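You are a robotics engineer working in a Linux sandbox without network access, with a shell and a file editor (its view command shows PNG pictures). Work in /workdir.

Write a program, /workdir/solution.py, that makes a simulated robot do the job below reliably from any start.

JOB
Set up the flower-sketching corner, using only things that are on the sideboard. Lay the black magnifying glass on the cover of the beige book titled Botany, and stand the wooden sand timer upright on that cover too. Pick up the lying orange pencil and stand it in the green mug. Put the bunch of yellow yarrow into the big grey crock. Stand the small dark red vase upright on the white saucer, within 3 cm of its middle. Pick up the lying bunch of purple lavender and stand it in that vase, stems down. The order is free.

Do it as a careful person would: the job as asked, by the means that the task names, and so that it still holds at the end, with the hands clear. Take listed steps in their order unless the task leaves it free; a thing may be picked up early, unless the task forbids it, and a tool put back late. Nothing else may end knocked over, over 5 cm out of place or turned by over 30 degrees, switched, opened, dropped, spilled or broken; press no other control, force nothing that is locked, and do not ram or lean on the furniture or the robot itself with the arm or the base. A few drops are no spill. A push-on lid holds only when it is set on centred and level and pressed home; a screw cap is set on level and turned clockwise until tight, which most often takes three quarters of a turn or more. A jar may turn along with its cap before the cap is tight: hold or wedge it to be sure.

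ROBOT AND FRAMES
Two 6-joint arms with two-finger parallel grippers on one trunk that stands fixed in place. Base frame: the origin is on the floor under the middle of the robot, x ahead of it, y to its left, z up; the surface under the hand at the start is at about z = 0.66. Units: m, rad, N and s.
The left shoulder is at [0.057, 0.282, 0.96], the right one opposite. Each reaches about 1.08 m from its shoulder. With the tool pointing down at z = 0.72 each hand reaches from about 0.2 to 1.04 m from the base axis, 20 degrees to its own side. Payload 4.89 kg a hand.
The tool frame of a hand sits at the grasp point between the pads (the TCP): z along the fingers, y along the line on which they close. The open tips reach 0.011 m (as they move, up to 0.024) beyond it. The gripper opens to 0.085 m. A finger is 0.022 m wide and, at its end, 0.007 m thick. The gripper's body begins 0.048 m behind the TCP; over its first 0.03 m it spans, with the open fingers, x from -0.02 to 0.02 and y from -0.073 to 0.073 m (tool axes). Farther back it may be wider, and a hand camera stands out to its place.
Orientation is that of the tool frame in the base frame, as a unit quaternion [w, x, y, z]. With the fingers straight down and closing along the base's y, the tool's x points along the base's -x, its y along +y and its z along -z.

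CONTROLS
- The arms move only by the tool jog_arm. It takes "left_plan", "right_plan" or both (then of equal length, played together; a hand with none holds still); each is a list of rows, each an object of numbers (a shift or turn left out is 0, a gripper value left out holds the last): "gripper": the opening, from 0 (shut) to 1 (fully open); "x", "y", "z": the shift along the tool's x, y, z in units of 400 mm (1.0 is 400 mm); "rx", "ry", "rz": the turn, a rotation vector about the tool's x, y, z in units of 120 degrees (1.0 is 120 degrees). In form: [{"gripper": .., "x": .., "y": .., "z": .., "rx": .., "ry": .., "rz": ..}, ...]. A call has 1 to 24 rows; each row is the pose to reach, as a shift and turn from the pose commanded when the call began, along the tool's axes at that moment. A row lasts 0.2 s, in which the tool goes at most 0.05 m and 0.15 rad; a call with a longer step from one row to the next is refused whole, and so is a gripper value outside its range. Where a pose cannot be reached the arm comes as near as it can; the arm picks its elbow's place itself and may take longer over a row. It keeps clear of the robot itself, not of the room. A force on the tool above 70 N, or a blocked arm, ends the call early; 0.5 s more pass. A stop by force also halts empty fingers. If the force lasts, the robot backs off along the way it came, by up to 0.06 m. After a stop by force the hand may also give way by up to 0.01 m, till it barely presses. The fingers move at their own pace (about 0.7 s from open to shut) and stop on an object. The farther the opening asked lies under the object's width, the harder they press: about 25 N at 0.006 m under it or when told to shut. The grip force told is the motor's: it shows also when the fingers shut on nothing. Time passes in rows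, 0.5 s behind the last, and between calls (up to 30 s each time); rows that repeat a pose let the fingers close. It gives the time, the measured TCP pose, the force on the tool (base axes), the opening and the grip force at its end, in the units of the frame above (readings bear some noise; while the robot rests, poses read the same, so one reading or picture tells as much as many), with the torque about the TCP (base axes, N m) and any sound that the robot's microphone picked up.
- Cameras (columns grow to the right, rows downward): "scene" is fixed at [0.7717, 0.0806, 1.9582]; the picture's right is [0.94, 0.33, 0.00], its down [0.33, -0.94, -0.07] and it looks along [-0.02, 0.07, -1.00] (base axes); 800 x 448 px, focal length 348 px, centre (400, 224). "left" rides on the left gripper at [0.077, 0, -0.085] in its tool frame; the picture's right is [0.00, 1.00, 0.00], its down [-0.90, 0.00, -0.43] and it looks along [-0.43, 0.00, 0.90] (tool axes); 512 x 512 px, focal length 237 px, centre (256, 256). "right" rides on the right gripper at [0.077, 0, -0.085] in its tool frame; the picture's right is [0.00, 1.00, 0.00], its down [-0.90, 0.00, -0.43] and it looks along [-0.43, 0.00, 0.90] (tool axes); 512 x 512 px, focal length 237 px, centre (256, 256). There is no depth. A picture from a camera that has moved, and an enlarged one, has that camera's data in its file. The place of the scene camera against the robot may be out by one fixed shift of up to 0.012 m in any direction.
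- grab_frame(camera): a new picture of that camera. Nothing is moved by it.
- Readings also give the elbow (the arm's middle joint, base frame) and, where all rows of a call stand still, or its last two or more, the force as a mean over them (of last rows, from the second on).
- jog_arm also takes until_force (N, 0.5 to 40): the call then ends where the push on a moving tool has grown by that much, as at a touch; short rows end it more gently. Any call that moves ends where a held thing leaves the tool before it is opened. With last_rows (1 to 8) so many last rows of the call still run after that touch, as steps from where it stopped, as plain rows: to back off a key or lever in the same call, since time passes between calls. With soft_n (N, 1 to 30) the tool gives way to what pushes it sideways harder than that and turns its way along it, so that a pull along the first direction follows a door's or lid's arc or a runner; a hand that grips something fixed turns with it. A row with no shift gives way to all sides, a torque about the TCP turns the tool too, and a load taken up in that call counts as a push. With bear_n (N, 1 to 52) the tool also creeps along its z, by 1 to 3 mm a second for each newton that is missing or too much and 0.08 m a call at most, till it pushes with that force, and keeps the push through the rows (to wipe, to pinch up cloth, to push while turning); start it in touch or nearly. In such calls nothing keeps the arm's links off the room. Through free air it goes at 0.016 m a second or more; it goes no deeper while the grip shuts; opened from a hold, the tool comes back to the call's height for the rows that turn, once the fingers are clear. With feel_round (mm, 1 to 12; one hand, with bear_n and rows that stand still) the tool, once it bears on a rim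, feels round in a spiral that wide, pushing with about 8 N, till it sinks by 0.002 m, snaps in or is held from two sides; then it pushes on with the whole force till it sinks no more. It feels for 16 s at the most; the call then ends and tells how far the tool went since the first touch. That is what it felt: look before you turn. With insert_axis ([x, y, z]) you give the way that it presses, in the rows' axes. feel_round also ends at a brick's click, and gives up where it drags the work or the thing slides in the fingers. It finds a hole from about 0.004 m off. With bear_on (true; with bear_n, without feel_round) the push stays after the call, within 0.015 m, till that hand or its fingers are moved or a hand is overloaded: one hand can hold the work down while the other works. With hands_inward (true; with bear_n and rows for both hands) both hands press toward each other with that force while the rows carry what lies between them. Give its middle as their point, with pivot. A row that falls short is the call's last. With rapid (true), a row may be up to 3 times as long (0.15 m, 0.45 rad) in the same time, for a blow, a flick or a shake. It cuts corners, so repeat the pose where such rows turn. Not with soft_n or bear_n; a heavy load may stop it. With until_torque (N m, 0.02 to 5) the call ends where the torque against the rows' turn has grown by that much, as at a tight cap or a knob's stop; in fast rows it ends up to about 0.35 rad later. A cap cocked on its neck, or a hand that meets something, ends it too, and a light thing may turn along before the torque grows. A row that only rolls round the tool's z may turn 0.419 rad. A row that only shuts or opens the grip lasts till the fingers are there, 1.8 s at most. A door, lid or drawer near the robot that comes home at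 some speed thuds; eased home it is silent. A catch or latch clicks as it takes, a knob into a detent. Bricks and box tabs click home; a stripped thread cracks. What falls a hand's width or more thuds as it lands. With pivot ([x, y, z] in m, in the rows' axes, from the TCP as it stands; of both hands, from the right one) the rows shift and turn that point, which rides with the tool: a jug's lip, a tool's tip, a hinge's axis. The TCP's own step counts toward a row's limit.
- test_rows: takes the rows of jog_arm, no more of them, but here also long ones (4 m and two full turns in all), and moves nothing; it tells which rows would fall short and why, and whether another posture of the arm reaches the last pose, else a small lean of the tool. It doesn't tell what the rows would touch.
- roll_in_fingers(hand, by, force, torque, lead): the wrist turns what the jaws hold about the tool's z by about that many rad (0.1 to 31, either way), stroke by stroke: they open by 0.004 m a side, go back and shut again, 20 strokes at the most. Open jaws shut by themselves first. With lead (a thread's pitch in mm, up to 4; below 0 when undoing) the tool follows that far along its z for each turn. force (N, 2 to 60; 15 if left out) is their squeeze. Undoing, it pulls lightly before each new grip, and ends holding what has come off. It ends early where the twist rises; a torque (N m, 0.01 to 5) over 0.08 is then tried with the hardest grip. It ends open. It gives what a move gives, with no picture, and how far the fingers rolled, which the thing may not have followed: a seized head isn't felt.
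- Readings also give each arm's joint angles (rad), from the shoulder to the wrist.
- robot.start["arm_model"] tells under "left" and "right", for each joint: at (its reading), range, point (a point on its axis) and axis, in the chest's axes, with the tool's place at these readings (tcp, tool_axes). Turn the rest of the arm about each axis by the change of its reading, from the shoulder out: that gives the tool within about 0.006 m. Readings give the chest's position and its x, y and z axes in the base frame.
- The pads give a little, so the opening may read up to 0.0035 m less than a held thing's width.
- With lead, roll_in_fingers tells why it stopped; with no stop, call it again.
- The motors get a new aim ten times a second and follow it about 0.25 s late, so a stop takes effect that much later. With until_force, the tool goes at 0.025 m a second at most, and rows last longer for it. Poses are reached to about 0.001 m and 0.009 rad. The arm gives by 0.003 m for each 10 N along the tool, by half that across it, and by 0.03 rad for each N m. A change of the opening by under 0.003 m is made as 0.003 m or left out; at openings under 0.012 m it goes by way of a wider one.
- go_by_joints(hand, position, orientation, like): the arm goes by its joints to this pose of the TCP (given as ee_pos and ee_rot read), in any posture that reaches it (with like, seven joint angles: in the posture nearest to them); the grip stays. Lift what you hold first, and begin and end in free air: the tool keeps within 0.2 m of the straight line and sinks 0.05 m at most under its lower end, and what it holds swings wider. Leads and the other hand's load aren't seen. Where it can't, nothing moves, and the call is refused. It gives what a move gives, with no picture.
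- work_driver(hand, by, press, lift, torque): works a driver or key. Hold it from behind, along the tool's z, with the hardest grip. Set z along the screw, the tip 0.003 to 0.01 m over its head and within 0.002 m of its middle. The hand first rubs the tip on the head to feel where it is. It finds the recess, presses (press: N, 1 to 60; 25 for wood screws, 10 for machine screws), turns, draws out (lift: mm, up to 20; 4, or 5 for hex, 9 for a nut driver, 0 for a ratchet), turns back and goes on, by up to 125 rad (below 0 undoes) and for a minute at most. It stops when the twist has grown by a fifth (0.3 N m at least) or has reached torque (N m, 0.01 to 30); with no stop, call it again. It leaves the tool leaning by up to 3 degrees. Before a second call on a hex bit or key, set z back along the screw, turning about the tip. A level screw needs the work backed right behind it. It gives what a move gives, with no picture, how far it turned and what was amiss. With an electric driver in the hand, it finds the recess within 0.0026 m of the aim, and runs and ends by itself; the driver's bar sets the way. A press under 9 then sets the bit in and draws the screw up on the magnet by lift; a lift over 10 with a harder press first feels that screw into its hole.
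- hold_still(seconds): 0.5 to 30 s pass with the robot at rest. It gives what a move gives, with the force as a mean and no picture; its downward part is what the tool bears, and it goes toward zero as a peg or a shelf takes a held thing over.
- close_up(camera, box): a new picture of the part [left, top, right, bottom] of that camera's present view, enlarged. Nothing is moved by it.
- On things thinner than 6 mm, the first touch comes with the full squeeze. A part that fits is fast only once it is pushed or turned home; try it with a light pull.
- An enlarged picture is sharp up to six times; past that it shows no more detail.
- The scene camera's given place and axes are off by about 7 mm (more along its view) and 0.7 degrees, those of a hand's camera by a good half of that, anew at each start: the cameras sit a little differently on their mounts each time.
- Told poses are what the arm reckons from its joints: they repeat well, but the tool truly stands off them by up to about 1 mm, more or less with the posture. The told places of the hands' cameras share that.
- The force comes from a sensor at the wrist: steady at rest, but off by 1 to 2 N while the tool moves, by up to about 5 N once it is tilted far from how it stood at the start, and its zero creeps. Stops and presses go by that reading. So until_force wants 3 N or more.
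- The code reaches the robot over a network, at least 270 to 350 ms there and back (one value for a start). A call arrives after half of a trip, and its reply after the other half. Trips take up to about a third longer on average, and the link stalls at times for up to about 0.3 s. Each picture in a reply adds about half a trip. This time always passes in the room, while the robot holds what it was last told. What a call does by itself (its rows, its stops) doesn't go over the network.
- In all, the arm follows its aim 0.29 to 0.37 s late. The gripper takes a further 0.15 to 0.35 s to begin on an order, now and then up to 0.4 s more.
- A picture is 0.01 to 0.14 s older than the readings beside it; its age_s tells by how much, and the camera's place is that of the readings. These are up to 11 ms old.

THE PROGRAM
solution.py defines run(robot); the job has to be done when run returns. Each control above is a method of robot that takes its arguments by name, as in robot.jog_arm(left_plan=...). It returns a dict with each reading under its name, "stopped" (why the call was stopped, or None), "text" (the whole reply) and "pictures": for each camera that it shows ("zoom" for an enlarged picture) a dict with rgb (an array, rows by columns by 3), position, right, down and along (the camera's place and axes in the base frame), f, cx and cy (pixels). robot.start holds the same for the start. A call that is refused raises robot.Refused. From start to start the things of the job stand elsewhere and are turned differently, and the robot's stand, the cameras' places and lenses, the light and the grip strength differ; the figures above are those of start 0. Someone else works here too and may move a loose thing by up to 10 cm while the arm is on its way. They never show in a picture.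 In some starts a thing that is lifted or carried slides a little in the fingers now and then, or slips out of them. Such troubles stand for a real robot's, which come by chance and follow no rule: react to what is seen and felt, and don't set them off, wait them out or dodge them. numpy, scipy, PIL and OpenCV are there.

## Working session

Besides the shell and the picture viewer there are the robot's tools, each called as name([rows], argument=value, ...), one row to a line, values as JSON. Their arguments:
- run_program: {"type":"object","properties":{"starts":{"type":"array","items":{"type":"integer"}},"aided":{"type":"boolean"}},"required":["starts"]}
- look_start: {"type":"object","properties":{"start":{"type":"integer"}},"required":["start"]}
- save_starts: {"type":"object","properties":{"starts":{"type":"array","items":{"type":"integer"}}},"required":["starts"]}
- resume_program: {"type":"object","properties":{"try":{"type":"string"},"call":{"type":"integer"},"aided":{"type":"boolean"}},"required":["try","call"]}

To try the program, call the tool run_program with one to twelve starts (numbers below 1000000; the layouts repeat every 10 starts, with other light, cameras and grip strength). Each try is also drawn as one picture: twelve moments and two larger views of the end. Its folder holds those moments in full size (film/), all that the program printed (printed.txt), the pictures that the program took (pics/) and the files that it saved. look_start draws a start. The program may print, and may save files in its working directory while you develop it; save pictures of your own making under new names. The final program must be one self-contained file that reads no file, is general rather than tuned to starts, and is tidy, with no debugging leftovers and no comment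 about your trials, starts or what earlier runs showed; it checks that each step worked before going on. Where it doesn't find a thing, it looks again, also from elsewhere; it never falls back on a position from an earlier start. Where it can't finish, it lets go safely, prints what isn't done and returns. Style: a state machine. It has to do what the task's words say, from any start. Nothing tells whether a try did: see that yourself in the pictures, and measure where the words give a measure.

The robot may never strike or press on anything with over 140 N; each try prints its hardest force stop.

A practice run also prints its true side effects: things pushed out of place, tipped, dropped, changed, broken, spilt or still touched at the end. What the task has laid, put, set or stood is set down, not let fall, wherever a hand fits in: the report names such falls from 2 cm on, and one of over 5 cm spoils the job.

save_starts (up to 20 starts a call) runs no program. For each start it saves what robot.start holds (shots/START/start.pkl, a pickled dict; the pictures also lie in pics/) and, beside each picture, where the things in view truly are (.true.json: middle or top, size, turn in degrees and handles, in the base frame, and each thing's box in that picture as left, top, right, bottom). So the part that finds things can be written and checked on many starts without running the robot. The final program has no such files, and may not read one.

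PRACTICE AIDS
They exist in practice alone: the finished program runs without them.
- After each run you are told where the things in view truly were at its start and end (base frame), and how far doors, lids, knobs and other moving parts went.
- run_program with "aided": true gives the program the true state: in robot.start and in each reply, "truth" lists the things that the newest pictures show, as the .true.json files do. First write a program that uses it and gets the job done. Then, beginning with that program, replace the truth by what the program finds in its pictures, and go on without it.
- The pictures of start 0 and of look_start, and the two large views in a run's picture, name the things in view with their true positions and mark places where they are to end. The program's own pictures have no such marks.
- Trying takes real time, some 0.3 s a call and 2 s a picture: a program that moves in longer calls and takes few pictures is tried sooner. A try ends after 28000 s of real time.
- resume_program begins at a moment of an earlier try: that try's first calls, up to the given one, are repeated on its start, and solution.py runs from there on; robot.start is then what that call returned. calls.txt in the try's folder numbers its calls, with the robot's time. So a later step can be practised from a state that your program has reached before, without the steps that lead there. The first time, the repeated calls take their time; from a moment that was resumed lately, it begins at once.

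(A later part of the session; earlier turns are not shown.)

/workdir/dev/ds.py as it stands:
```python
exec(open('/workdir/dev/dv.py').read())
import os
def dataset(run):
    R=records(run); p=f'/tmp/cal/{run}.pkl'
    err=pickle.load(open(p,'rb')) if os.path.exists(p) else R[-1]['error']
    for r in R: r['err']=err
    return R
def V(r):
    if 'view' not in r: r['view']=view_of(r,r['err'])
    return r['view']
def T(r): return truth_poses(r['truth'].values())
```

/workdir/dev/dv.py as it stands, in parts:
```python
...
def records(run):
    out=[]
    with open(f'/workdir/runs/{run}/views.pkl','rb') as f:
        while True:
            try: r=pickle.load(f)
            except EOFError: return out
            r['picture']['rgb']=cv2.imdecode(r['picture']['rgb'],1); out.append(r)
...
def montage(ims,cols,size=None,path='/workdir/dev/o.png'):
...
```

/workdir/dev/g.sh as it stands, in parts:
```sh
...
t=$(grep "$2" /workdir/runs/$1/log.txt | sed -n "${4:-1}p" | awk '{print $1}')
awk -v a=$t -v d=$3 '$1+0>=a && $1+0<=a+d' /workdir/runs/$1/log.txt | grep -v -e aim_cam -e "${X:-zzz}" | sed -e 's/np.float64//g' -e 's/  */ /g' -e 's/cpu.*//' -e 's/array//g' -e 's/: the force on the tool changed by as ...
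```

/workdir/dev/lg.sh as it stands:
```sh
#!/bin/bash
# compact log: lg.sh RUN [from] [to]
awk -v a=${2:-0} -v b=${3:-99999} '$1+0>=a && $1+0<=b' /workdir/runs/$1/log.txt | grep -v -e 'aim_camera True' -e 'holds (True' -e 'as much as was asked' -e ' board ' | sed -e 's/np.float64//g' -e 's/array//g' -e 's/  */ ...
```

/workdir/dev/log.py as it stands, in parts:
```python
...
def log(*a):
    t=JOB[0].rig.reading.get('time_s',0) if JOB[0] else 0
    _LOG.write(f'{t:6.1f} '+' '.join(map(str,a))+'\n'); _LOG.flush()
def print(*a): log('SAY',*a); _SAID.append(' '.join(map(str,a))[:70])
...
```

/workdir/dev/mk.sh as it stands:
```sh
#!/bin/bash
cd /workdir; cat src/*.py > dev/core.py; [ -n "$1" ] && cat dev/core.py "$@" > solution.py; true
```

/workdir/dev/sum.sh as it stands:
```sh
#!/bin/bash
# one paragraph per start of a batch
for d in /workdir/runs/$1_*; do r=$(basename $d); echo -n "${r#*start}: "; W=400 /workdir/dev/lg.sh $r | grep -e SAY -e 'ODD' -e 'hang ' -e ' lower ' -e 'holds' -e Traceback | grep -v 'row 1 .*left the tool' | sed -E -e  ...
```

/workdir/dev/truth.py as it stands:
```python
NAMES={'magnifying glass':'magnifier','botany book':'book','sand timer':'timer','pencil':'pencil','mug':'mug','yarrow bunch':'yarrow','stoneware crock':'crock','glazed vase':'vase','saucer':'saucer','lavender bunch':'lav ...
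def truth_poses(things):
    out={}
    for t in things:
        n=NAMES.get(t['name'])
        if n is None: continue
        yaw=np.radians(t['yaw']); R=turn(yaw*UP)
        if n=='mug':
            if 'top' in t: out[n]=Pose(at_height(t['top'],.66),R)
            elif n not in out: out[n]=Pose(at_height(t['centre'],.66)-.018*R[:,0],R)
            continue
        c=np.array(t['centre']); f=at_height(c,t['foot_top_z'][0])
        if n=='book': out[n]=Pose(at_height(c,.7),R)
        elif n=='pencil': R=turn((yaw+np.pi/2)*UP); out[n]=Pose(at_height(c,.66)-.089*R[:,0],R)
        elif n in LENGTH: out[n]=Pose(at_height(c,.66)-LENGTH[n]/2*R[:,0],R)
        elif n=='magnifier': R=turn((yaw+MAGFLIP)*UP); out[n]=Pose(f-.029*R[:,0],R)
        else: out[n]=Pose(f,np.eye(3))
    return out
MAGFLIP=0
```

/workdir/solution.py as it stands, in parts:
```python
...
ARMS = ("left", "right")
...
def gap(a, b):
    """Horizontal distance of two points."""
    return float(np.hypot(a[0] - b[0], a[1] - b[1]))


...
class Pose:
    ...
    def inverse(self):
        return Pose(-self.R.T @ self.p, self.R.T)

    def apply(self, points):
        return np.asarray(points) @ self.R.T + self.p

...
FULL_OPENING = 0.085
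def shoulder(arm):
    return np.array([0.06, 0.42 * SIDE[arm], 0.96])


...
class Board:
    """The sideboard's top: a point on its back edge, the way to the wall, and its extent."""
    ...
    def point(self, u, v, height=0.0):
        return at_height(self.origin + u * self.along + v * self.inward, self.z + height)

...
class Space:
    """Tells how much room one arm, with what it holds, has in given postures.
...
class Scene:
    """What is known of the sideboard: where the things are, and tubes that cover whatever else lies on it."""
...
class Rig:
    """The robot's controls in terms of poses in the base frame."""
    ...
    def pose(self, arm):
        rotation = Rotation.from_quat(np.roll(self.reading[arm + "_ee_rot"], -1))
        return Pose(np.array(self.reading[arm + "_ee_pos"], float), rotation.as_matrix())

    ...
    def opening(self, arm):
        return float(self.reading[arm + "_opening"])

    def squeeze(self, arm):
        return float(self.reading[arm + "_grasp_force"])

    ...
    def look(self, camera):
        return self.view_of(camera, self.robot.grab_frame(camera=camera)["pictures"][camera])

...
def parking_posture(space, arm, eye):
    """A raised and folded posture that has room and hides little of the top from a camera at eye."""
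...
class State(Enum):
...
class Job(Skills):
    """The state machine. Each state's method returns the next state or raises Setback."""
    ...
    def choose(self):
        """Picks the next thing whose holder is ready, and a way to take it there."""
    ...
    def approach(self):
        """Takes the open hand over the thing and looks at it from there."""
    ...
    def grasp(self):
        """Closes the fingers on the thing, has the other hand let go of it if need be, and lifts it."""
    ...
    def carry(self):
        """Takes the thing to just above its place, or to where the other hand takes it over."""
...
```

```bash
cd /workdir; for r in runs/02[789]_*; do echo -n "$(basename $r): "; awk '/GRASP yarrow/{f=1} /HAND_OVER|RECOVER/{f=0} f' $r/log.txt | grep -e ' grip ' -e ODD -e 'holds' -e 'find_gripped' -e 'GRASP' -e 'CARRY' -e ALIGN -e SET_DOWN| awk '/ALIGN|SET_DOWN/{exit} {print}' | sed -E -e 's/^ *[0-9.]+ +//' -e 's/grip . //' -e 's/holds \((True|False), 0.0([0-9]+), ([0-9.]+)\)/h\2,\3/' -e 's/ODD [0-9]+ jog_arm .*row ([0-9]+).*(left the tool|as much).*/X\1\2/' -e 's/X[0-9]+as much//' -e 's/left the tool/L/' -e 's/ yarrow call [0-9]+//' | tr '\n' ' ' | cut -c1-420; echo; done
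```

```text
027_start1: GRASP  52.0: 52.4/0.7 49.0: 50.8/4.6 52.5: 52.8/0.0 47.6: 49.7/5.5 51.1: 51.6/0.0 46.2: 48.8/7.8 h488,7.8 h484,6.5 CARRY h484,6.3 GRASP 36.0: 38.0/4.8 39.5: 40.4/0.1 34.6: 37.2/6.6 66.8: 66.8/0.1 h364,4.6 h364,4.2 CARRY h364,4.4 

027_start5: GRASP  52.0: 53.6/5.8 55.5: 55.7/0.1 50.6: 53.1/8.0 h531,8.0 h525,6.4 CARRY X21L GRASP 36.0: 37.1/3.7 39.5: 39.7/0.0 34.6: 37.1/6.2 38.1: 37.1/5.4 33.2: 36.0/9.3 68.4: 68.5/0.1 h352,6.7 h352,6.4 CARRY h352,6.3 

028_start20: GRASP  52.0: 55.1/11.9 h551,11.9 h551,10.7 CARRY h551,10.8 GRASP 36.0: 38.0/4.3 39.5: 40.3/0.1 34.6: 37.1/9.0 73.1: 72.8/0.0 h36,5.0 h36,5.4 CARRY h36,5.4 

028_start23: GRASP  52.0: 54.0/4.4 55.5: 55.2/3.2 50.6: 53.7/7.0 h537,7.0 h537,6.8 CARRY X10L GRASP  52.0: 56.4/9.8 h564,9.8 h564,9.6 CARRY h564,9.8 GRASP X1L 36.0: 36.9/0.9 36.0: 37.2/1.9 33.0: 36.0/8.7 74.7: 74.7/0.1 h351,7.2 h351,6.7 CARRY h351,7.1 

028_start26: GRASP  52.0: 53.5/4.7 55.5: 56.1/0.7 50.6: 53.1/6.1 54.1: 54.1/17.0 X1L 49.2: 53.5/7.0 49.2: 52.5/8.1 h525,8.1 h521,7.4 CARRY h521,7.6 GRASP 36.0: 38.0/2.7 39.5: 40.3/0.0 34.6: 37.6/6.4 38.1: 38.3/0.1 33.2: 37.0/8.2 71.1: 71.3/0.0 h36,6.0 h36,6.5 CARRY h36,6.5 

028_start28: GRASP  52.0: 54.1/5.3 55.5: 56.3/0.2 50.6: 53.1/6.6 h531,6.6 h528,5.4 CARRY h528,4.6 GRASP 36.0: 38.1/4.3 39.5: 40.3/0.1 34.6: 36.8/6.6 71.6: 71.5/0.2 h365,4.7 h365,4.6 CARRY h365,5.3 

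028_start31: GRASP  52.0: 55.1/8.1 h551,8.1 X1L GRASP  52.0: 52.4/0.2 49.0: 49.0/2.6 52.5: 52.8/0.0 47.6: 48.6/1.7 44.5: 47.1/6.5 h471,6.5 h467,4.7 CARRY h464,4.4 GRASP 36.0: 38.4/3.5 39.5: 40.7/0.0 34.6: 37.6/5.9 38.1: 37.6/6.0 33.2: 36.5/8.3 65.9: 66.1/0.0 h361,7.5 h361,8.1 CARRY h361,7.7 

028_start32: GRASP  52.0: 53.6/1.9 49.0: 52.0/7.8 h52,7.8 h512,5.9 CARRY h512,5.3 GRASP 36.0: 34.8/0.0 33.0: 36.0/8.5 69.6: 70.0/0.0 h352,7.3 h352,6.6 CARRY h352,6.3 

028_start34: GRASP  X1L 52.0: 52.9/2.3 52.0: 52.9/1.9 49.0: 51.1/8.0 h511,8.0 h507,6.2 CARRY h507,6.5 GRASP 36.0: 38.1/5.7 39.5: 40.3/0.0 34.6: 37.4/7.4 69.1: 69.2/0.0 h363,6.1 h363,4.9 CARRY h363,4.9 

028_start35: GRASP  52.0: 53.1/3.1 55.5: 55.7/0.0 50.6: 52.8/3.8 54.1: 54.5/1.1 49.2: 51.9/8.3 h519,8.3 h516,7.6 CARRY X4L GRASP  X1L 52.0: 59.2/1.6 52.0: 53.9/4.2 55.5: 56.3/0.4 50.6: 53.1/5.8 54.1: 54.5/1.3 49.2: 52.5/8.6 h525,8.6 h519,8.8 CARRY h519,8.0 GRASP 36.0: 38.0/3.0 39.5: 40.3/0.0 34.6: 37.1/7.1 69.9: 69.9/0.0 h365,4.5 h365,4.8 CARRY h365,4.9 

028_start37: GRASP  X1L 52.0: 52.0/2.3 52.0: 52.0/1.4 49.0: 50.8/4.4 52.5: 52.8/0.0 47.6: 49.7/8.8 h497,8.8 h497,8.1 CARRY h497,8.2 GRASP 36.0: 37.6/4.1 39.5: 40.0/0.1 34.6: 36.8/8.1 68.1: 68.0/0.0 h364,5.1 h364,4.8 CARRY h36,5.7 

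028_start39: GRASP  52.0: 54.1/3.9 55.5: 56.4/0.1 50.6: 53.3/7.9 h533,7.9 h525,4.9 CARRY h525,5.0 GRASP 36.0: 38.0/3.4 39.5: 40.3/0.0 34.6: 36.9/5.8 38.1: 38.7/0.0 33.2: 35.9/7.8 71.3: 71.2/0.0 h359,7.9 h359,7.5 CARRY h359,7.8 

029_start28: GRASP  52.0: 55.2/8.4 h552,8.4 h552,6.6 CARRY X10L GRASP  52.0: 53.1/1.8 49.0: 51.5/7.1 h515,7.1 h512,5.3 CARRY h512,5.4 GRASP 36.0: 37.6/4.4 39.5: 40.0/0.1 34.6: 37.1/5.5 38.1: 37.1/5.1 33.2: 36.0/7.1 70.0: 70.1/0.1 h36,6.9 h36,7.1 CARRY h36,7.6 

029_start38: GRASP  52.0: 54.5/4.2 55.5: 54.7/2.0 50.6: 53.1/9.1 h531,9.1 h529,7.2 CARRY h529,6.9 GRASP 36.0: 38.0/4.0 39.5: 40.5/0.0 34.6: 37.5/7.0 71.1: 71.3/0.0 h368,4.6 h368,4.4 CARRY h368,4.1 

029_start40: GRASP GRASP  52.0: 54.8/10.1 h548,10.1 h551,7.3 CARRY X8L GRASP  52.0: 56.8/14.8 h568,14.8 h563,14.5 CARRY X4L GRASP  52.0: 56.0/11.6 h56,11.6 h56,11.3 CARRY X5L GRASP  52.0: 52.8/1.1 49.0: 51.3/3.5 52.5: 52.8/0.6 47.6: 50.5/8.9 h505,8.9 h499,8.4 CARRY X4L 

029_start41: GRASP  52.0: 53.6/5.2 55.5: 55.9/0.2 50.6: 52.9/8.6 h529,8.6 h524,5.6 CARRY h524,5.7 GRASP 36.0: 38.1/4.5 39.5: 40.5/0.2 34.6: 36.7/7.1 70.9: 71.2/0.1 h364,5.6 h364,5.7 CARRY h364,5.7 

029_start42: GRASP  52.0: 52.7/1.2 49.0: 51.7/5.5 52.5: 53.1/0.0 47.6: 50.4/8.9 h504,8.9 h5,7.6 CARRY X4L GRASP  52.0: 54.4/4.3 55.5: 55.2/2.2 50.6: 53.1/7.3 h531,7.3 h527,5.9 CARRY X9L 

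029_start43: GRASP  52.0: 53.9/6.6 h539,6.6 h539,4.2 CARRY h539,3.5 GRASP 36.0: 37.5/3.5 39.5: 40.0/0.1 34.6: 36.9/5.4 38.1: 39.1/0.1 33.2: 36.0/8.6 72.9: 72.8/0.0 h357,7.0 h357,6.6 CARRY h357,7.9 

029_start44: GRASP  X1L 52.0: 52.2/1.3 52.0: 52.2/0.7 49.0: 51.1/5.6 52.5: 53.3/0.1 47.6: 50.3/9.1 h503,9.1 h5,6.7 CARRY h5,7.3 GRASP 36.0: 38.1/5.4 39.5: 40.0/0.0 34.6: 37.7/6.7 X1L 68.0: 68.4/0.6 ODD 100 jog_arm ['heard: thu'] 31.6: 31.4/0.1 28.5: 28.9/0.1 h289,0.1 

029_start45: GRASP  52.0: 55.1/8.6 h551,8.6 h549,6.5 CARRY h549,6.9 GRASP 36.0: 38.0/4.9 39.5: 40.3/0.1 34.6: 37.2/6.3 38.1: 39.3/0.1 33.2: 36.4/8.9 73.9: 74.1/0.2 h359,7.4 h359,7.9 CARRY h359,8.1 

029_start46: GRASP  52.0: 54.0/4.6 55.5: 56.3/0.2 50.6: 52.7/4.9 54.1: 54.7/2.4 49.2: 52.0/8.1 h52,8.1 h52,8.0 CARRY h52,8.2 GRASP 36.0: 38.0/4.8 39.5: 40.3/0.1 34.6: 37.6/9.9 70.0: 70.0/0.1 h364,6.0 h364,5.8 CARRY h364,6.1 

029_start47: GRASP  52.0: 55.2/6.6 h552,6.6 h549,5.7 CARRY h549,6.1 GRASP 36.0: 38.1/3.7 39.5: 40.5/0.0 34.6: 37.5/5.8 38.1: 37.5/5.1 33.2: 36.3/7.3 74.1: 74.1/0.0 h36,6.4 h36,5.8 CARRY h36,5.9 

029_start48: GRASP  52.0: 53.6/3.1 55.5: 56.0/0.2 50.6: 60.4/0.1 47.6: 50.0/9.2 h5,9.2 h496,6.0 CARRY h496,6.0 GRASP 36.0: 38.0/5.0 39.5: 40.4/0.0 34.6: 36.8/7.2 68.4: 68.4/0.0 h36,6.3 h36,6.1 CARRY h36,5.4 

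029_start49: GRASP  52.0: 52.8/1.5 49.0: 58.5/0.0 45.9: 48.6/6.2 49.4: 50.5/1.9 44.5: 47.9/9.5 h479,9.5 h475,9.1 CARRY h475,8.6 GRASP 36.0: 38.0/4.7 39.5: 40.3/0.0 34.6: 37.2/7.9 65.5: 65.7/0.0 h365,4.9 h365,4.6 CARRY h365,4.8 
```

```bash
cd /workdir; cat > /tmp/a1.py <<'E'
exec(open('/workdir/dev/ds.py').read())
R=records('029_start40')
ims=[R[i]['picture']['rgb'] for i in (31,32,33,34)]
montage(ims,2,(640,640))
E
python3 /tmp/a1.py; cat shots/0/pics/000_scene.true.json | python3 -c "
import json,sys
d=json.load(sys.stdin); d=d['things'] if isinstance(d,dict) else d
for t in d: print(t)" | cut -c1-330
```

```text
{'name': 'magnifying glass', 'centre': [0.772, 0.004, 0.664], 'size': [0.104, 0.046, 0.008], 'yaw': 54.0, 'tilt': 0, 'foot_top_z': [0.66, 0.668], 'box': [378, 255, 403, 274]}
{'name': 'botany book', 'centre': [0.773, -0.237, 0.696], 'size': [0.171, 0.22, 0.008], 'yaw': -36.0, 'tilt': 0, 'foot_top_z': [0.692, 0.7], 'box': [330, 291, 408, 366]}
{'name': 'sand timer', 'centre': [0.727, 0.198, 0.7], 'size': [0.034, 0.034, 0.081], 'yaw': 89.0, 'tilt': 0, 'foot_top_z': [0.66, 0.741], 'box': [392, 203, 402, 214]}
{'name': 'pencil', 'centre': [0.276, 0.162, 0.664], 'size': [0.008, 0.007, 0.178], 'yaw': 45.0, 'tilt': 90, 'foot_top_z': [0.66, 0.667], 'box': [270, 158, 291, 201]}
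{'name': 'yarrow bunch', 'centre': [0.435, 0.211, 0.678], 'size': [0.21, 0.118, 0.038], 'yaw': -49.0, 'tilt': 1, 'foot_top_z': [0.656, 0.699], 'box': [314, 155, 345, 208]}
{'name': 'stoneware crock', 'centre': [0.969, -0.066, 0.779], 'size': [0.192, 0.192, 0.238], 'yaw': 126.0, 'tilt': 0, 'foot_top_z': [0.66, 0.898], 'box': [410, 275, 473, 341]}
{'name': 'glazed vase', 'centre': [0.616, 0.067, 0.715], 'size': [0.068, 0.068, 0.111], 'yaw': 80.0, 'tilt': 0, 'foot_top_z': [0.66, 0.771], 'box': [346, 223, 365, 242]}
{'name': 'saucer', 'centre': [0.489, -0.094, 0.669], 'size': [0.12, 0.12, 0.018], 'yaw': -133.0, 'tilt': 0, 'foot_top_z': [0.66, 0.678], 'box': [293, 247, 326, 280]}
{'name': 'lavender bunch', 'centre': [0.525, 0.402, 0.671], 'size': [0.207, 0.053, 0.027], 'yaw': 161.0, 'tilt': 2, 'foot_top_z': [0.655, 0.688], 'box': [339, 120, 386, 159]}
```

View /workdir/dev/o.png

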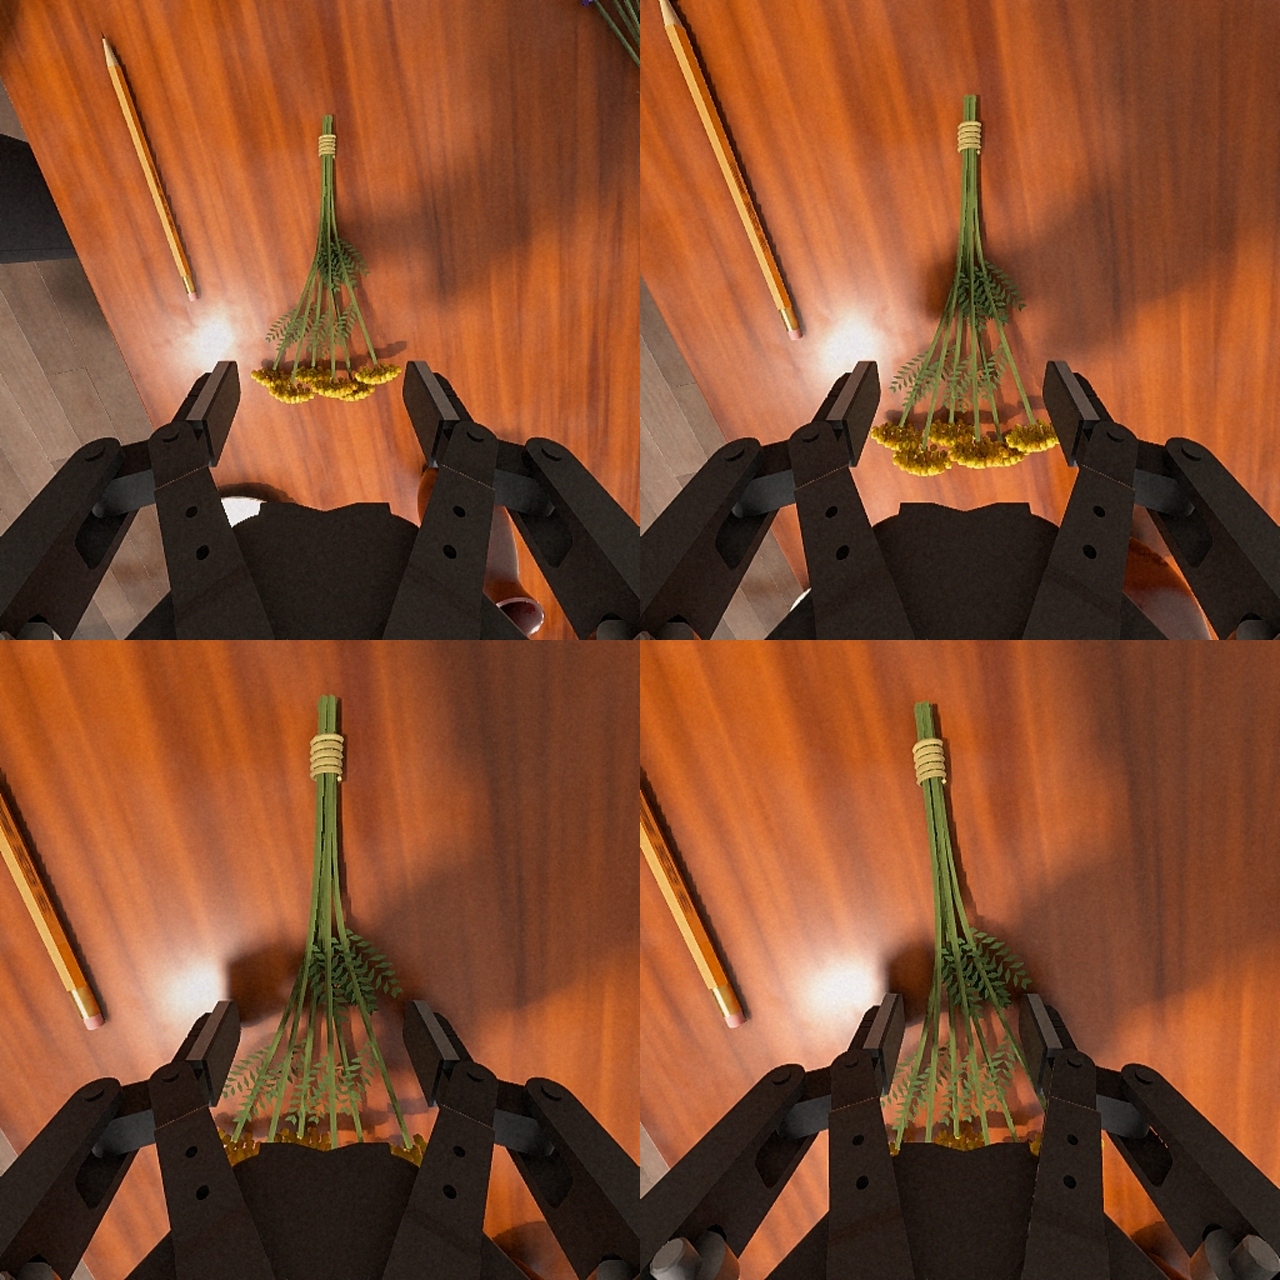

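```bash
cd /workdir; bash dev/sum.sh 029 | cut -c1-700; bash dev/sum.sh 028 | cut -c1-600; ls runs | sed 's/_start.*//' | uniq -c | tr '\n' ' '; ls dev /tmp/*.py
```

```text
28: L0.0004 L0.0012  185.9 ODD 82 ['row 10 (right hand): LEFT']  188.9 SAY carry: row 10 (right hand): LEFT  192.5 holds (False, 0.0461, 0.1) H1[-6.9 0.1 -0.1]2.6 L-0.0078 L-0.0016  392.5 ODD 184 ['row 4 (right hand): LEFT']  394.1 SAY grasp: row 4 (right hand): LEFT  397.8 holds (False, 0.0339, 0.1) H2[2.8 -2.2 4.2]0.8 H1[0.4 0. 0. ]0.2 L0.0027 H1[2.1 0.1 -1.6]0.2 L-0.0015 
38: L0.0001 L0.0009 H1[-10.5 0. 6.8]0.2 L-0.0114 L-0.0018 H2[2.4 -2.6 3.5]0.8 H1[-0.6 -0. 2. ]2.0 L0.0008 H1[-0.2 -0. -0.4]0.2 L-0.002 
40: L-0.0004 L-0.0005  184.1 SAY grasp: the yarrow has been moved  246.5 ODD 95 ['row 8 (left hand): LEFT']  248.7 SAY carry: row 8 (left hand): LEFT  252.2 holds (False, 0.0455, 0.1)  307.8 ODD 121 ['row 4 (left hand): LEFT']  309.5 SAY carry: row 4 (left hand): LEFT  312.1 holds (False, 0.0461, 0.0)  374.1 ODD 148 ['heard: thu', 'row 5 (left hand): LEFT']  376.0 SAY carry: row 5 (left hand): LEFT  379.4 holds (False, 0.0455, 0.1)  433.7 ODD 177 ['row 4 (left hand): LEFT']  435.7 SAY carry: row 4 (left hand): LEFT  439.2 holds (False, 0.0403, 0.1) L-0.0018 H2[2.3 -0.7 9.1]2.8 H1[0.6 -0. -0.5]1.0 H1[0.6 -0. -0. ]1.0 L-0.0014 H1[0.7 0. 0.3]0.2 L0.0034  673.8 SAY Not done: the yarrow is in the
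41: L-0.0003 L-0.0007 H1[-11.3 -0.1 7.7]0.7 L-0.0078 L-0.0008 H2[1.3 -1.9 6.6]1.6 H1[0.5 0. -1.2]1.1 L0.002 H1[1.6 0.2 0. ]0.2 L-0.0024 
42: L0.0029 L0.0185  205.0 ODD 82 ['row 4 (left hand): LEFT']  206.8 SAY carry: row 4 (left hand): LEFT  210.5 holds (False, 0.0403, 0.0)  269.3 ODD 110 ['row 9 (left hand): LEFT']  271.9 SAY carry: row 9 (left hand): LEFT  275.6 holds (False, 0.0441, 0.0) H1[-0.2 0. 0.1]0.7 L0.0025  376.0 SAY Not done: the yarrow is in the crock  376.0 SAY Not done: the vase stands on the saucer  376.0 SAY Not done: the lavender stands in the vase 
43: L0.0003 L0.0011 H1[-4.5 0.1 -0.4]2.7 L-0.0049 L-0.0006 H2[1.9 -1. 5.5]1.0 H1[1.3 0.1 -0.5]0.7 L0.0002 H1[-1.3 -0.1 0.1]0.2 L-0.0037 
44: L0.0003 L0.0041  216.1 ODD 100 ['heard: thu']  219.5 holds (False, 0.0289, 0.1)  219.5 SAY grasp: the thing has left the fingers  223.0 holds (False, 0.0229, 0.1) L0.001 H2[2.8 1.6 6.5]1.0 H2[-1.7 -7.1 -2. ]2.7 H1[-0.8 -0. -0.9]0.8 L0.0022 H1[-0.2 0. -0.8]0.2 L0.0027  475.0 SAY Not done: the yarrow is in the crock 
45: L0.0003 L0.0014 H1[-4.1 0. 0.2]1.5 L-0.0035 L-0.0019 H2[2.1 -1. 4.9]0.7 H1[-0.1 -0. 0.5]0.7 L-0.0016 L0.0039 
46: L0.0003 L-0.0003 H1[-8.8 -0.1 5.2]1.0 L-0.0051 L-0.0027  358.8 ODD 162 ['row 3 (right hand): LEFT']  361.1 SAY grasp: row 3 (right hand): LEFT  364.8 holds (False, 0.0328, 0.1) H2[2.2 -2.5 5.5]1.0 H1[-1.2 0.2 1.6]1.8 L-0.0002 H1[-0. 0. 1.5]0.2 L0.0033 
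47: L0.0001 L0.0006 H1[-1.8 -0.1 -3.3]5.7 L0.0312 L-0.0018 H2[1.6 1.5 3. ]2.4 L-0.0027 H1[0.6 0. 0.2]0.2 L0.0051 
48: L0.0004 L0.0007 H1[-10.3 0. 5.2]0.7 L-0.0089 L-0.0014 H2[-4.8 4.2 5.3]0.9 H1[-0.5 -0. 0.7]1.1 L0.0039 H1[0.5 0. 1.6]0.2 L0.0002 
49: L-0.0 L0.0012 H1[4.9 -0.3 -7.9]6.5 L-0.0117  315.4 SAY grasp: the vase has been moved L-0.0013 H2[4.5 2.8 6.6]1.5 H1[0. -0. -0.1]0.2 L0.001  445.9 SAY approach: no free way for the left arm  452.8 SAY search: no free way for the left arm  457.0 SAY search: no free way for the left arm  462.8 SAY search: the arm fell short H1[-0.1 0. 1.5]0.2 L0.0027 
20: L0.0001 L0.0062 H1[-8.8 -0. -1.8]3.8 L0.0319 L-0.0011 H2[-2.7 -3.1 7.5]3.3 H1[0.9 -0. 0.1]0.2 L0.0036 H1[5.9 0.2 1. ]0.2 L0.0032 
23: L0.0002 L-0.0005  201.6 ODD 86 ['row 10 (left hand): LEFT']  204.6 SAY carry: row 10 (left hand): LEFT  208.4 holds (False, 0.0441, 0.1) H1[-8.6 0.1 -1.8]3.7 L0.017 L0.0 H2[3.7 -1.2 4.6]1.0 H1[-0.1 -0. 0.1]0.2 L0.0017 H1[-3.6 -0.2 0.1]0.2 L-0.0034 
26: L0.0001 L-0.0016 H1[-2.2 -0.3 -10.8]4.5 L-0.0069 L-0.0022 H2[4.1 -0.6 7.1]1.6 H1[1.2 0.1 -0. ]0.7 L0.0037 H1[0. 0. 0.9]0.2 L0.0021 
28: L0.0109 L0.0022 H1[-16.5 0.1 2.9]0.7 L-0.0033 L-0.0007 H0[-0. -0. -0.]0.0 L-0.0015  438.0 SAY Not done: the lavender stands in the vase 
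31: L0.0039 L-0.0021  198.2 holds (False, 0.046, 0.3) H1[-3.4 -0.4 -13. ]3.6 L-0.0072 L-0.0008 H2[-1.6 -6.7 8.1]3.6 H1[2.1 -0.1 0.9]0.7 L0.0006 H1[9.3 0.9 -0.5]0.2 L-0.0077 
32:  87.2 SAY grasp: the magnifier has been moved L0.0002 L0.0003 H1[-6.3 -0.1 -3.5]3.6 L0.0156 L-0.0016 H2[2.6 -0.7 5.6]2.1 H2[1.8 -0.8 -1.4]2.9 L0.0022 H1[8.8 -0.4 0.3]0.2 L-0.0071 
34: L-0.0 L-0.0004 H1[-9.2 0.1 -2.2]1.0 L-0.0068 L-0.002 H2[2.9 0.2 4.2]1.0 H2[-1.6 0.6 0.5]1.1 L0.0041 H1[0. -0. 1.3]0.8 L0.0043 
35: L0.0004 L0.0011  207.2 ODD 89 ['row 4 (left hand): LEFT']  209.1 SAY carry: row 4 (left hand): LEFT  212.0 holds (False, 0.0429, 0.2) H1[-3.5 -0. -3.9]3.3 L-0.0055 L-0.0008 H2[-3.4 -4. 7.5]2.5 H1[1.3 -0.1 0.7]0.7 L0.0035 H1[25.5 -2.6 2.3]6.0 H1[-10. 1.2 -6.9]6.0 L-0.0076 
37: L0.002 L-0.0003 H1[0.4 -0.4 -12.2]6.5 L-0.0064 L0.0009 H2[-2.6 -5.1 2.9]1.0 H1[0. 0. 0.7]0.2 L0.0002  451.1 ODD 201 ['heard: thu', 'row 16 (left hand): LEFT']  455.1 SAY carry: row 16 (left hand): LEFT  455.1 holds (False, 0.0, 30.5) H1[-7. -0.6 -1.1]0.7 L-0.0026 
39: L-0.0 L0.0006 H1[-2.7 -0.4 -13. ]4.5 L-0.0049 L0.0004 H2[-12.5 4.4 -0.1]3.9 H2[16. -3.8 4.4]2.4 H1[-0.1 -0. 0.1]0.2 L0.0027 H0[-0. 0. 0.]0.0 L-0.001 
      1 002       1 003       6 004       3 005       1 006       1 007       5 008       1 009       2 010       3 011       2 012      10 013       3 014       4 015       1 016       1 017       1 018       5 019       1 020       1 021       3 022       5 023       2 024       4 025       2 026       2 027      10 028      12 029 /tmp/a.py
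/tmp/a1.py
/tmp/exp_solution.py
/tmp/t1.py
/tmp/t2.py
/tmp/t3.py
/tmp/t4.py
/tmp/t5.py
/tmp/t6.py

dev:
aided.py
b1.py
b2.py
base0.py
beam.py
c1.py
core.py
ds.py
dv.py
ed.py
exp.py
exp2.py
explore_lib.py
f1.py
f2.py
f3.py
f4.py
g.sh
job.sh
kin.py
lg.sh
log.py
lst.py
m0.png
m3.png
m6.png
m9.png
mk.sh
mock.py
mont.py
o.png
o2.png
ortho.py
p1.py
sum.sh
t1.py
t2.py
t3.py
t4.py
truth.py
```

```bash
cd /workdir; cat dev/exp2.py | head -60; for r in runs/01[4-8]_*; do echo == $r; head -c 900 $r/printed.txt; echo; done | cut -c1-260 | head -120
```

```text
def st(rig,arm): return f'{rig.opening(arm)*1000:.1f}/{rig.squeeze(arm):.0f}'
def tr(n): t=TRUTH[n]; return t['tilt']
def relocate(s,name,arm):
    old=s.scene.things[name]; s.rig.look(arm); new=truth_poses(TRUTH.values())[name]
    s.scene.things[name]=new; return gap(old.p,new.p)
Job.relocate=relocate


def reach(s,name):
    rig=s.rig
    for k in range(3):
        s.scene.things[name]=truth_poses(TRUTH.values())[name]
        t=s.transfer=Planner(s.scene,s.parking).transfers(name,name,{a:rig.joints(a) for a in ARMS},1)[0]; arm=t.arm; s.scene.things[name]=t.thing
        rig.set_opening(arm,GRIP[name].opening); s.park(other(arm)); s.go(arm,t.q_hover); rig.move(arm,(t.thing@t.grasp).backed(.05)); rig.look(arm)
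        new=truth_poses(TRUTH.values())[name]
        if name=='pencil' and new.R[:,0]@t.thing.R[:,0]<0: new=new@PENCIL_REVERSED
        if gap(new.p,t.thing.p)<.004: break
        rig.move(arm,(t.thing@t.grasp).backed(.11))
    pose=t.thing@t.grasp
    if name=='pencil': return s.feel_for_top(arm,pose,Grip(.026,.008,.0006))
    rig.move(arm,pose,.006); return pose
def G(w): return float(w/.085)
def run(robot):
    s=JOB[0]=Job(Spy(robot)); rig=s.rig
    views=[rig.view_of(c,robot.start['pictures'][c]) for c in ('scene',*ARMS)]
    s.scene=Scene(find_board(views,.66)); s.adopt(views)
    s.parking={a:parking_posture(s.planner().space(a,.085),a,views[0].pose.p) for a in ARMS}
    pose=reach(s,'timer'); arm=s.transfer.arm
    rig.set_opening(arm,.03); W=rig.opening(arm); print('RESULT timer',st(rig,arm))
    for under in (.3,.8,1.3,1.8,2.4,3.0,4.0):
        for o in (.004,.02):
            log=[]
            for k in range(5):
                rig.set_opening(arm,W+o); t0=rig.reading['time_s']; rig.set_opening(arm,W-under/1000); log.append(st(rig,arm)+f"t{rig.reading['time_s']-t0:.1f}")
            print('RESULT timer',under,o,*log)
    rig.set_opening(arm,.06); rig.move(arm,pose.backed(.1))
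    pose=reach(s,'pencil'); arm=s.transfer.arm
    for a in (.0075,.0065,.0057,.005):
        for mode in range(4):
            log=[]
            for k in range(5):
                rig.set_opening(arm,.02); t0=rig.reading['time_s']
                if mode==0: rig.set_opening(arm,a)
                if mode==1: rig._jog(arm,[dict(gripper=G(a),x=.0004*(-1)**k)]+[dict(x=.0004*(-1)**k)]*4)
                if mode==2: rig._jog(arm,[dict(gripper=G(a+.0031*j)) for j in (3,2,1,0)])
                if mode==3: rig._jog(arm,[dict(gripper=G(a+.0005*j),x=.0004*(-1)**k*j/23) for j in range(23,-1,-1)])
                log.append(st(rig,arm)+f"t{rig.reading['time_s']-t0:.1f}"); rig.rest(1); log[-1]+='>'+f'{rig.squeeze(arm):.0f}'
            print('RESULT pencil',a,mode,*log)
    rig.set_opening(arm,.026); rig.move(arm,pose.backed(.1))
== runs/014_start22

== runs/014_start24

== runs/014_start28

== runs/015_start22

== runs/015_start23

== runs/015_start24

== runs/015_start28

== runs/016_start22

== runs/017_start22

== runs/018_start22
```

```bash
cd /workdir; grep -h RESULT runs/01[6-8]_*/log.txt | cut -c8-200 | head -70; grep -il 'broke' -r runs/*/printed.txt | head; grep -h RESULT runs/00[5-9]_*/{log,printed}.txt 2>/dev/null| cut -c1-200 | head -40
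```

```text
grep: runs/01[6-8]_*/log.txt: No such file or directory
```

```bash
cd /workdir; ls runs/017_start22 runs/013_start*/ | head -30; find runs -name printed.txt -size +0 | wc -l; ls -la runs/018_start22; cat dev/exp.py | head -50; df -h /workdir | tail -1
```

```text
runs/013_start20/:
calls.txt
film
film.png
log.txt
pics
printed.txt
solution.py
views.pkl

runs/013_start21/:
calls.txt
film
film.png
log.txt
pics
printed.txt
solution.py
views.pkl

runs/013_start22/:
calls.txt
film
film.png
log.txt
pics
printed.txt
solution.py
views.pkl

52
total 1080
drwxr-xr-x  3 agent agent    4096 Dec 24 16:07 .
drwxr-xr-x 95 agent agent    4096 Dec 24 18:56 ..
-rw-r--r--  1 agent agent    3202 Jan  1  1970 calls.txt
drwxr-xr-x  2 agent agent    4096 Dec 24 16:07 film
-rw-r--r--  1 agent agent 1085057 Jan  1  1970 film.png
-rw-r--r--  1 agent agent       0 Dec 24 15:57 printed.txt
-rw-r--r--  1 agent agent      50 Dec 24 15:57 solution.py
def st(rig,arm): return f'{rig.opening(arm)*1000:.1f}/{rig.squeeze(arm):.0f}'
def tr(n): t=TRUTH[n]; return t['tilt']
def relocate(s,name,arm):
    old=s.scene.things[name]; s.rig.look(arm); new=truth_poses(TRUTH.values())[name]
    s.scene.things[name]=new; return gap(old.p,new.p)
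Job.relocate=relocate

def gently(rig,arm,asked,log,pose):
    for k in range(16):
        stop=rig.set_opening(arm,asked); log.append(f'{asked*1000:.1f}:'+st(rig,arm)+f'z{rig.force(arm)[2]:.0f}'+'!'*bool(stop))
        if stop: continue
        if rig.squeeze(arm)>=6.5 or asked<.008: return
        if rig.squeeze(arm)>2.5: rig.set_opening(arm,asked+.0035); asked-=.0014
        else: asked-=.00305
def reach(s,name,hold,at,lean):
    rig=s.rig; LYING_GRASP[hold]=(at,[lean],1); key={'lavender':'lavender bunch','yarrow':'yarrow bunch'}[name]
    for k in range(3):
        if TRUTH[key]['centre'][2]<.6 or TRUTH[key]['centre'][2]>.69: print('RESULT gone'); return
        s.scene.things[name]=truth_poses(TRUTH.values())[name]
        ts=Planner(s.scene,s.parking).transfers(name,hold,{a:rig.joints(a) for a in ARMS},1)
        if not ts: print('RESULT no plan',name,at,lean); return
        t=s.transfer=ts[0]; arm=t.arm
        if s.approach() is State.GRASP:
            pose=s.scene.things[name]@t.grasp; rig.move(arm,pose.backed(.04))
            if s.relocate(name,arm)<.004: break
            rig.move(arm,pose.backed(.11))
    return s.feel_for_top(arm,pose,GRIP[hold])

def cycle(s,at,lean,w,tip):
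    rig=s.rig; name='yarrow'; hold='stems'; key='yarrow bunch'; GRIP[hold]=Grip(min(w+.03,.085),w,tip,gentle=True)
    pose=reach(s,name,hold,at,lean)
    if pose is None: return
    t=s.transfer; arm=t.arm; log=[]; rig.look(arm)
    gently(rig,arm,w+.009,log,pose); log=log[-5:]+['|']; rig.look(arm)
    s.held[arm]=t; res='held'
    try:
        s.must(rig.move(arm,pose.shifted(.015*UP),.005)); s.must(rig.move(arm,pose.shifted(.07*UP),.014)); q=rig.joints(arm); log.append(st(rig,arm))
        s.go(arm,t.set_down.q_above); log.append(st(rig,arm)); rig.rest(10); rig.look(arm); log.append(st(rig,arm))
        exp=rig.pose(arm)@t.grasp.inverse(); log.append(f"off {((np.array(TRUTH[key]['centre'])-exp.apply([LENGTH[name]/2,0,.018]))@exp.R*1000).round()} tilt {tr(key)}")
        s.go(arm,q); rig.move(arm,pose.shifted(.003*UP),.006,until_force=4)
    except Setback as e: res='LOST '+str(e)[8:18]+st(rig,arm); pose=rig.pose(arm); rig.look(arm)
    s.held.clear(); print('RESULT',arm,at,lean,tip,res,*log)
    rig.set_opening(arm,GRIP[hold].opening); rig.move(arm,pose.backed(.08)); rig.look(arm); rig.look('scene')
def run(robot):
    s=JOB[0]=Job(Spy(robot)); rig=s.rig
    views=[rig.view_of(c,robot.start['pictures'][c]) for c in ('scene',*ARMS)]
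    s.scene=Scene(find_board(views,.66)); s.adopt(views); T=s.scene.things
    s.parking={a:parking_posture(s.planner().space(a,.085),a,views[0].pose.p) for a in ARMS}
    Planner.takeovers=lambda *a:[1]
    for args in [(.13,10,.043,-.0004),(.13,0,.043,.003),(.14,10,.052,-.0004),(.152,10,.064,-.0004)]:
/dev/vda        252G  5.0G   77G   7% /
```

```bash
cd /workdir; cat > dev/mkres.py <<'E'
# mkres.py RUN VIEWINDEX "placed names" [extra.py]: solution.py that takes up the job with the scene known at that view
import sys,subprocess
exec(open('/workdir/dev/dv.py').read())
run,i,placed=sys.argv[1],int(sys.argv[2]),sys.argv[3].split()
R=records(run); r=R[i]; b,cl=pickle.load(open(f'/workdir/runs/{run}/scene.pkl','rb'))
L=lambda x: np.asarray(x,float).tolist()
eye=L(R[0]['picture']['position'])
txt=f'''
def _survey(s):
    b=Board(np.array({L(b['origin'])}),np.array({L(b['inward'])}),{float(b['depth'])},tuple({L(b['ends'])}),{float(b['z'])})
    s.scene=Scene(b,{{k:Pose(np.array(p),np.array(R)) for k,(p,R) in { {k:(L(p),L(R)) for k,(p,R) in r['things'].items()} }.items()}},[tuple(t) for t in {L(cl)}],set({placed}))
    s.rig.camera_error={{k:np.array(v) for k,v in { {k:L(v) for k,v in r['error'].items()} }.items()}}
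    spots=[b.point(u,v) for u in np.arange(b.ends[0]-.15,b.ends[1],.12) for v in (-.1,-.25,-.38)]
    cl=[(*p[:2],-1,.1,b.z+.25) for p in spots if min(gap(p,shoulder(a)) for a in ARMS)>.36]
    for a in ARMS: s.parking[a]=parking_posture(Space(b,cl,a,np.array([-.9,-.5,1.6,1.1,1.57,0]),FULL_OPENING),a,np.array({eye}))
    return experiment(s) if 'experiment' in globals() else State.CHOOSE
Job.survey=_survey
'''
open('/tmp/res.py','w').write(txt)
subprocess.run(['bash','/workdir/dev/mk.sh','dev/truth.py','dev/log.py','/tmp/res.py']+sys.argv[4:])
E
cat > /tmp/e1.py <<'E'
def rel(s,arm):
    s.rig.look(arm); T=TRUTH['yarrow bunch']; P=s.rig.pose(arm)
    return f"{s.rig.opening(arm)*1000:.1f}/{s.rig.squeeze(arm):.1f} c_tool {(P.inverse().apply(np.array(T['centre']))*1000).round()} tilt {T['tilt']} foot {T['foot_top_z'][0]} tool z {P.p[2]:.3f} axes up {P.R[2].round(2)}"
def experiment(s):
    rig=s.rig
    s.choose(); s.approach(); s.grasp(); t=s.transfer; arm=t.arm
    log('RESULT lifted',rel(s,arm))
    f=Rig.follow
    def follow(r,arm,poses,**k):
        for i in range(0,len(poses),2):
            st=f(r,arm,poses[i:i+2],**k); log('RESULT',i,st,rel(s,arm))
            if st: return st
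    Rig.follow=follow
    try: s.carry()
    except Setback: pass
    return State.DONE
E
python3 dev/mkres.py 029_start40 31 "magnifier timer" /tmp/e1.py; sed -n '78,97p' runs/029_start40/calls.txt | cut -c1-150
```

```text
78 194.7 s close_up
79 221.7 s jog_arm
80 223.6 s jog_arm
81 224.7 s jog_arm
82 225.0 s grab_frame
83 227.8 s jog_arm
84 229.7 s jog_arm
85 230.0 s grab_frame
86 233.7 s jog_arm
87 235.9 s jog_arm
88 237.2 s jog_arm
89 237.5 s grab_frame
90 240.2 s jog_arm
91 240.5 s grab_frame
92 242.8 s jog_arm
93 244.6 s jog_arm
94 246.5 s jog_arm
95 248.7 s jog_arm
96 250.5 s jog_arm
97 252.2 s jog_arm
```

resume_program(try="029_start40", call=78, aided=true)

```text
start 40: the program ran to its end; ended at 254 s after 28 calls; force stops 0; side effects: none; picture: runs/030_start40/film.png
truly, at the start (base frame, m): magnifying glass middle [0.772, 0.004, 0.664], turned 54.0 degrees; botany book middle [0.773, -0.237, 0.696], turned -36.0 degrees; sand timer middle [0.727, 0.198, 0.7], turned 89.0 degrees; pencil middle [0.276, 0.162, 0.664], turned 45.0 degrees; yarrow bunch middle [0.435, 0.211, 0.678], turned -49.0 degrees; stoneware crock middle [0.969, -0.066, 0.779], turned 126.0 degrees; glazed vase middle [0.616, 0.067, 0.715], turned 80.0 degrees; saucer middle [0.489, -0.094, 0.669], turned -133.0 degrees; lavender bunch middle [0.525, 0.402, 0.671], turned 161.0 degrees; red vase top [0.616, 0.067, 0.665], turned 80.0 degrees
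truly, at the end (base frame, m): magnifying glass middle [0.795, -0.21, 0.704], turned -30.0 degrees; botany book middle [0.773, -0.237, 0.696], turned -36.0 degrees; sand timer middle [0.755, -0.267, 0.74], turned 60.0 degrees; pencil middle [0.276, 0.162, 0.664], turned 45.0 degrees; yarrow bunch middle [0.472, 0.081, 0.678], turned -30.0 degrees; stoneware crock middle [0.969, -0.066, 0.779], turned 126.0 degrees; glazed vase middle [0.616, 0.067, 0.715], turned 80.0 degrees; saucer middle [0.489, -0.094, 0.669], turned -133.0 degrees; lavender bunch middle [0.525, 0.402, 0.671], turned 161.0 degrees; red vase top [0.616, 0.067, 0.665], turned 80.0 degrees; mint bunch middle [0.264, 0.411, 0.67], turned 127.0 degrees
truly, parts that move: right sideboard door turns from 0 (shut) to 100 (open) degrees: 0 at the start, 0 to 0 on the way, 0 at the end; middle sideboard door turns from 0 (shut) to 100 (open) degrees: 0 at the start, 0 to 0 on the way, 0 at the end
Not done: the yarrow is in the crock | Not done: the vase stands on the saucer | Not done: the lavender stands in the vase | Not done: the pencil stands in the mug
```

```bash
cd /workdir; grep -e RESULT -e grip runs/030_start40/log.txt | cut -c1-190;  cat > /tmp/a1.py <<'E'
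exec(open('/workdir/dev/ds.py').read())
R=records('030_start40')
ims=[r['picture']['rgb'] for r in R[3:]][:12]
montage(ims,4,(330,330))
E
python3 /tmp/a1.py
```

```text
 236.7     grip l 52.0: 53.9/3.8
 238.9     grip l 55.5: 56.0/0.0
 240.4     grip l 50.6: 52.5/6.5
 244.8 RESULT lifted 52.5/5.3 c_tool [11. -5.  5.] tilt 1 foot 0.725 tool z 0.750 axes up [ 0.18 -0.   -0.98]
 246.9 RESULT 0 None 52.5/4.8 c_tool [11. -5.  7.] tilt 1 foot 0.759 tool z 0.785 axes up [ 0.18 -0.   -0.98]
 248.7 RESULT 2 None 52.5/4.8 c_tool [11. -5.  7.] tilt 1 foot 0.795 tool z 0.821 axes up [ 0.18 -0.   -0.98]
 250.5 RESULT 0 None 52.5/5.0 c_tool [11. -5.  6.] tilt 8 foot 0.777 tool z 0.817 axes up [ 0.07  0.03 -1.  ]
 252.4 RESULT 2 None 49.9/0.0 c_tool [  9. -16. 139.] tilt 1 foot 0.656 tool z 0.818 axes up [-0.09  0.07 -0.99]
 253.8 RESULT 4 stopped in row 1 (left hand): the held thing left the tool; the commanded pose is now the measured one 49.9/0.0 c_tool [ 23. -21. 136.] tilt 1 foot 0.656 tool z 0.818 axes up
```

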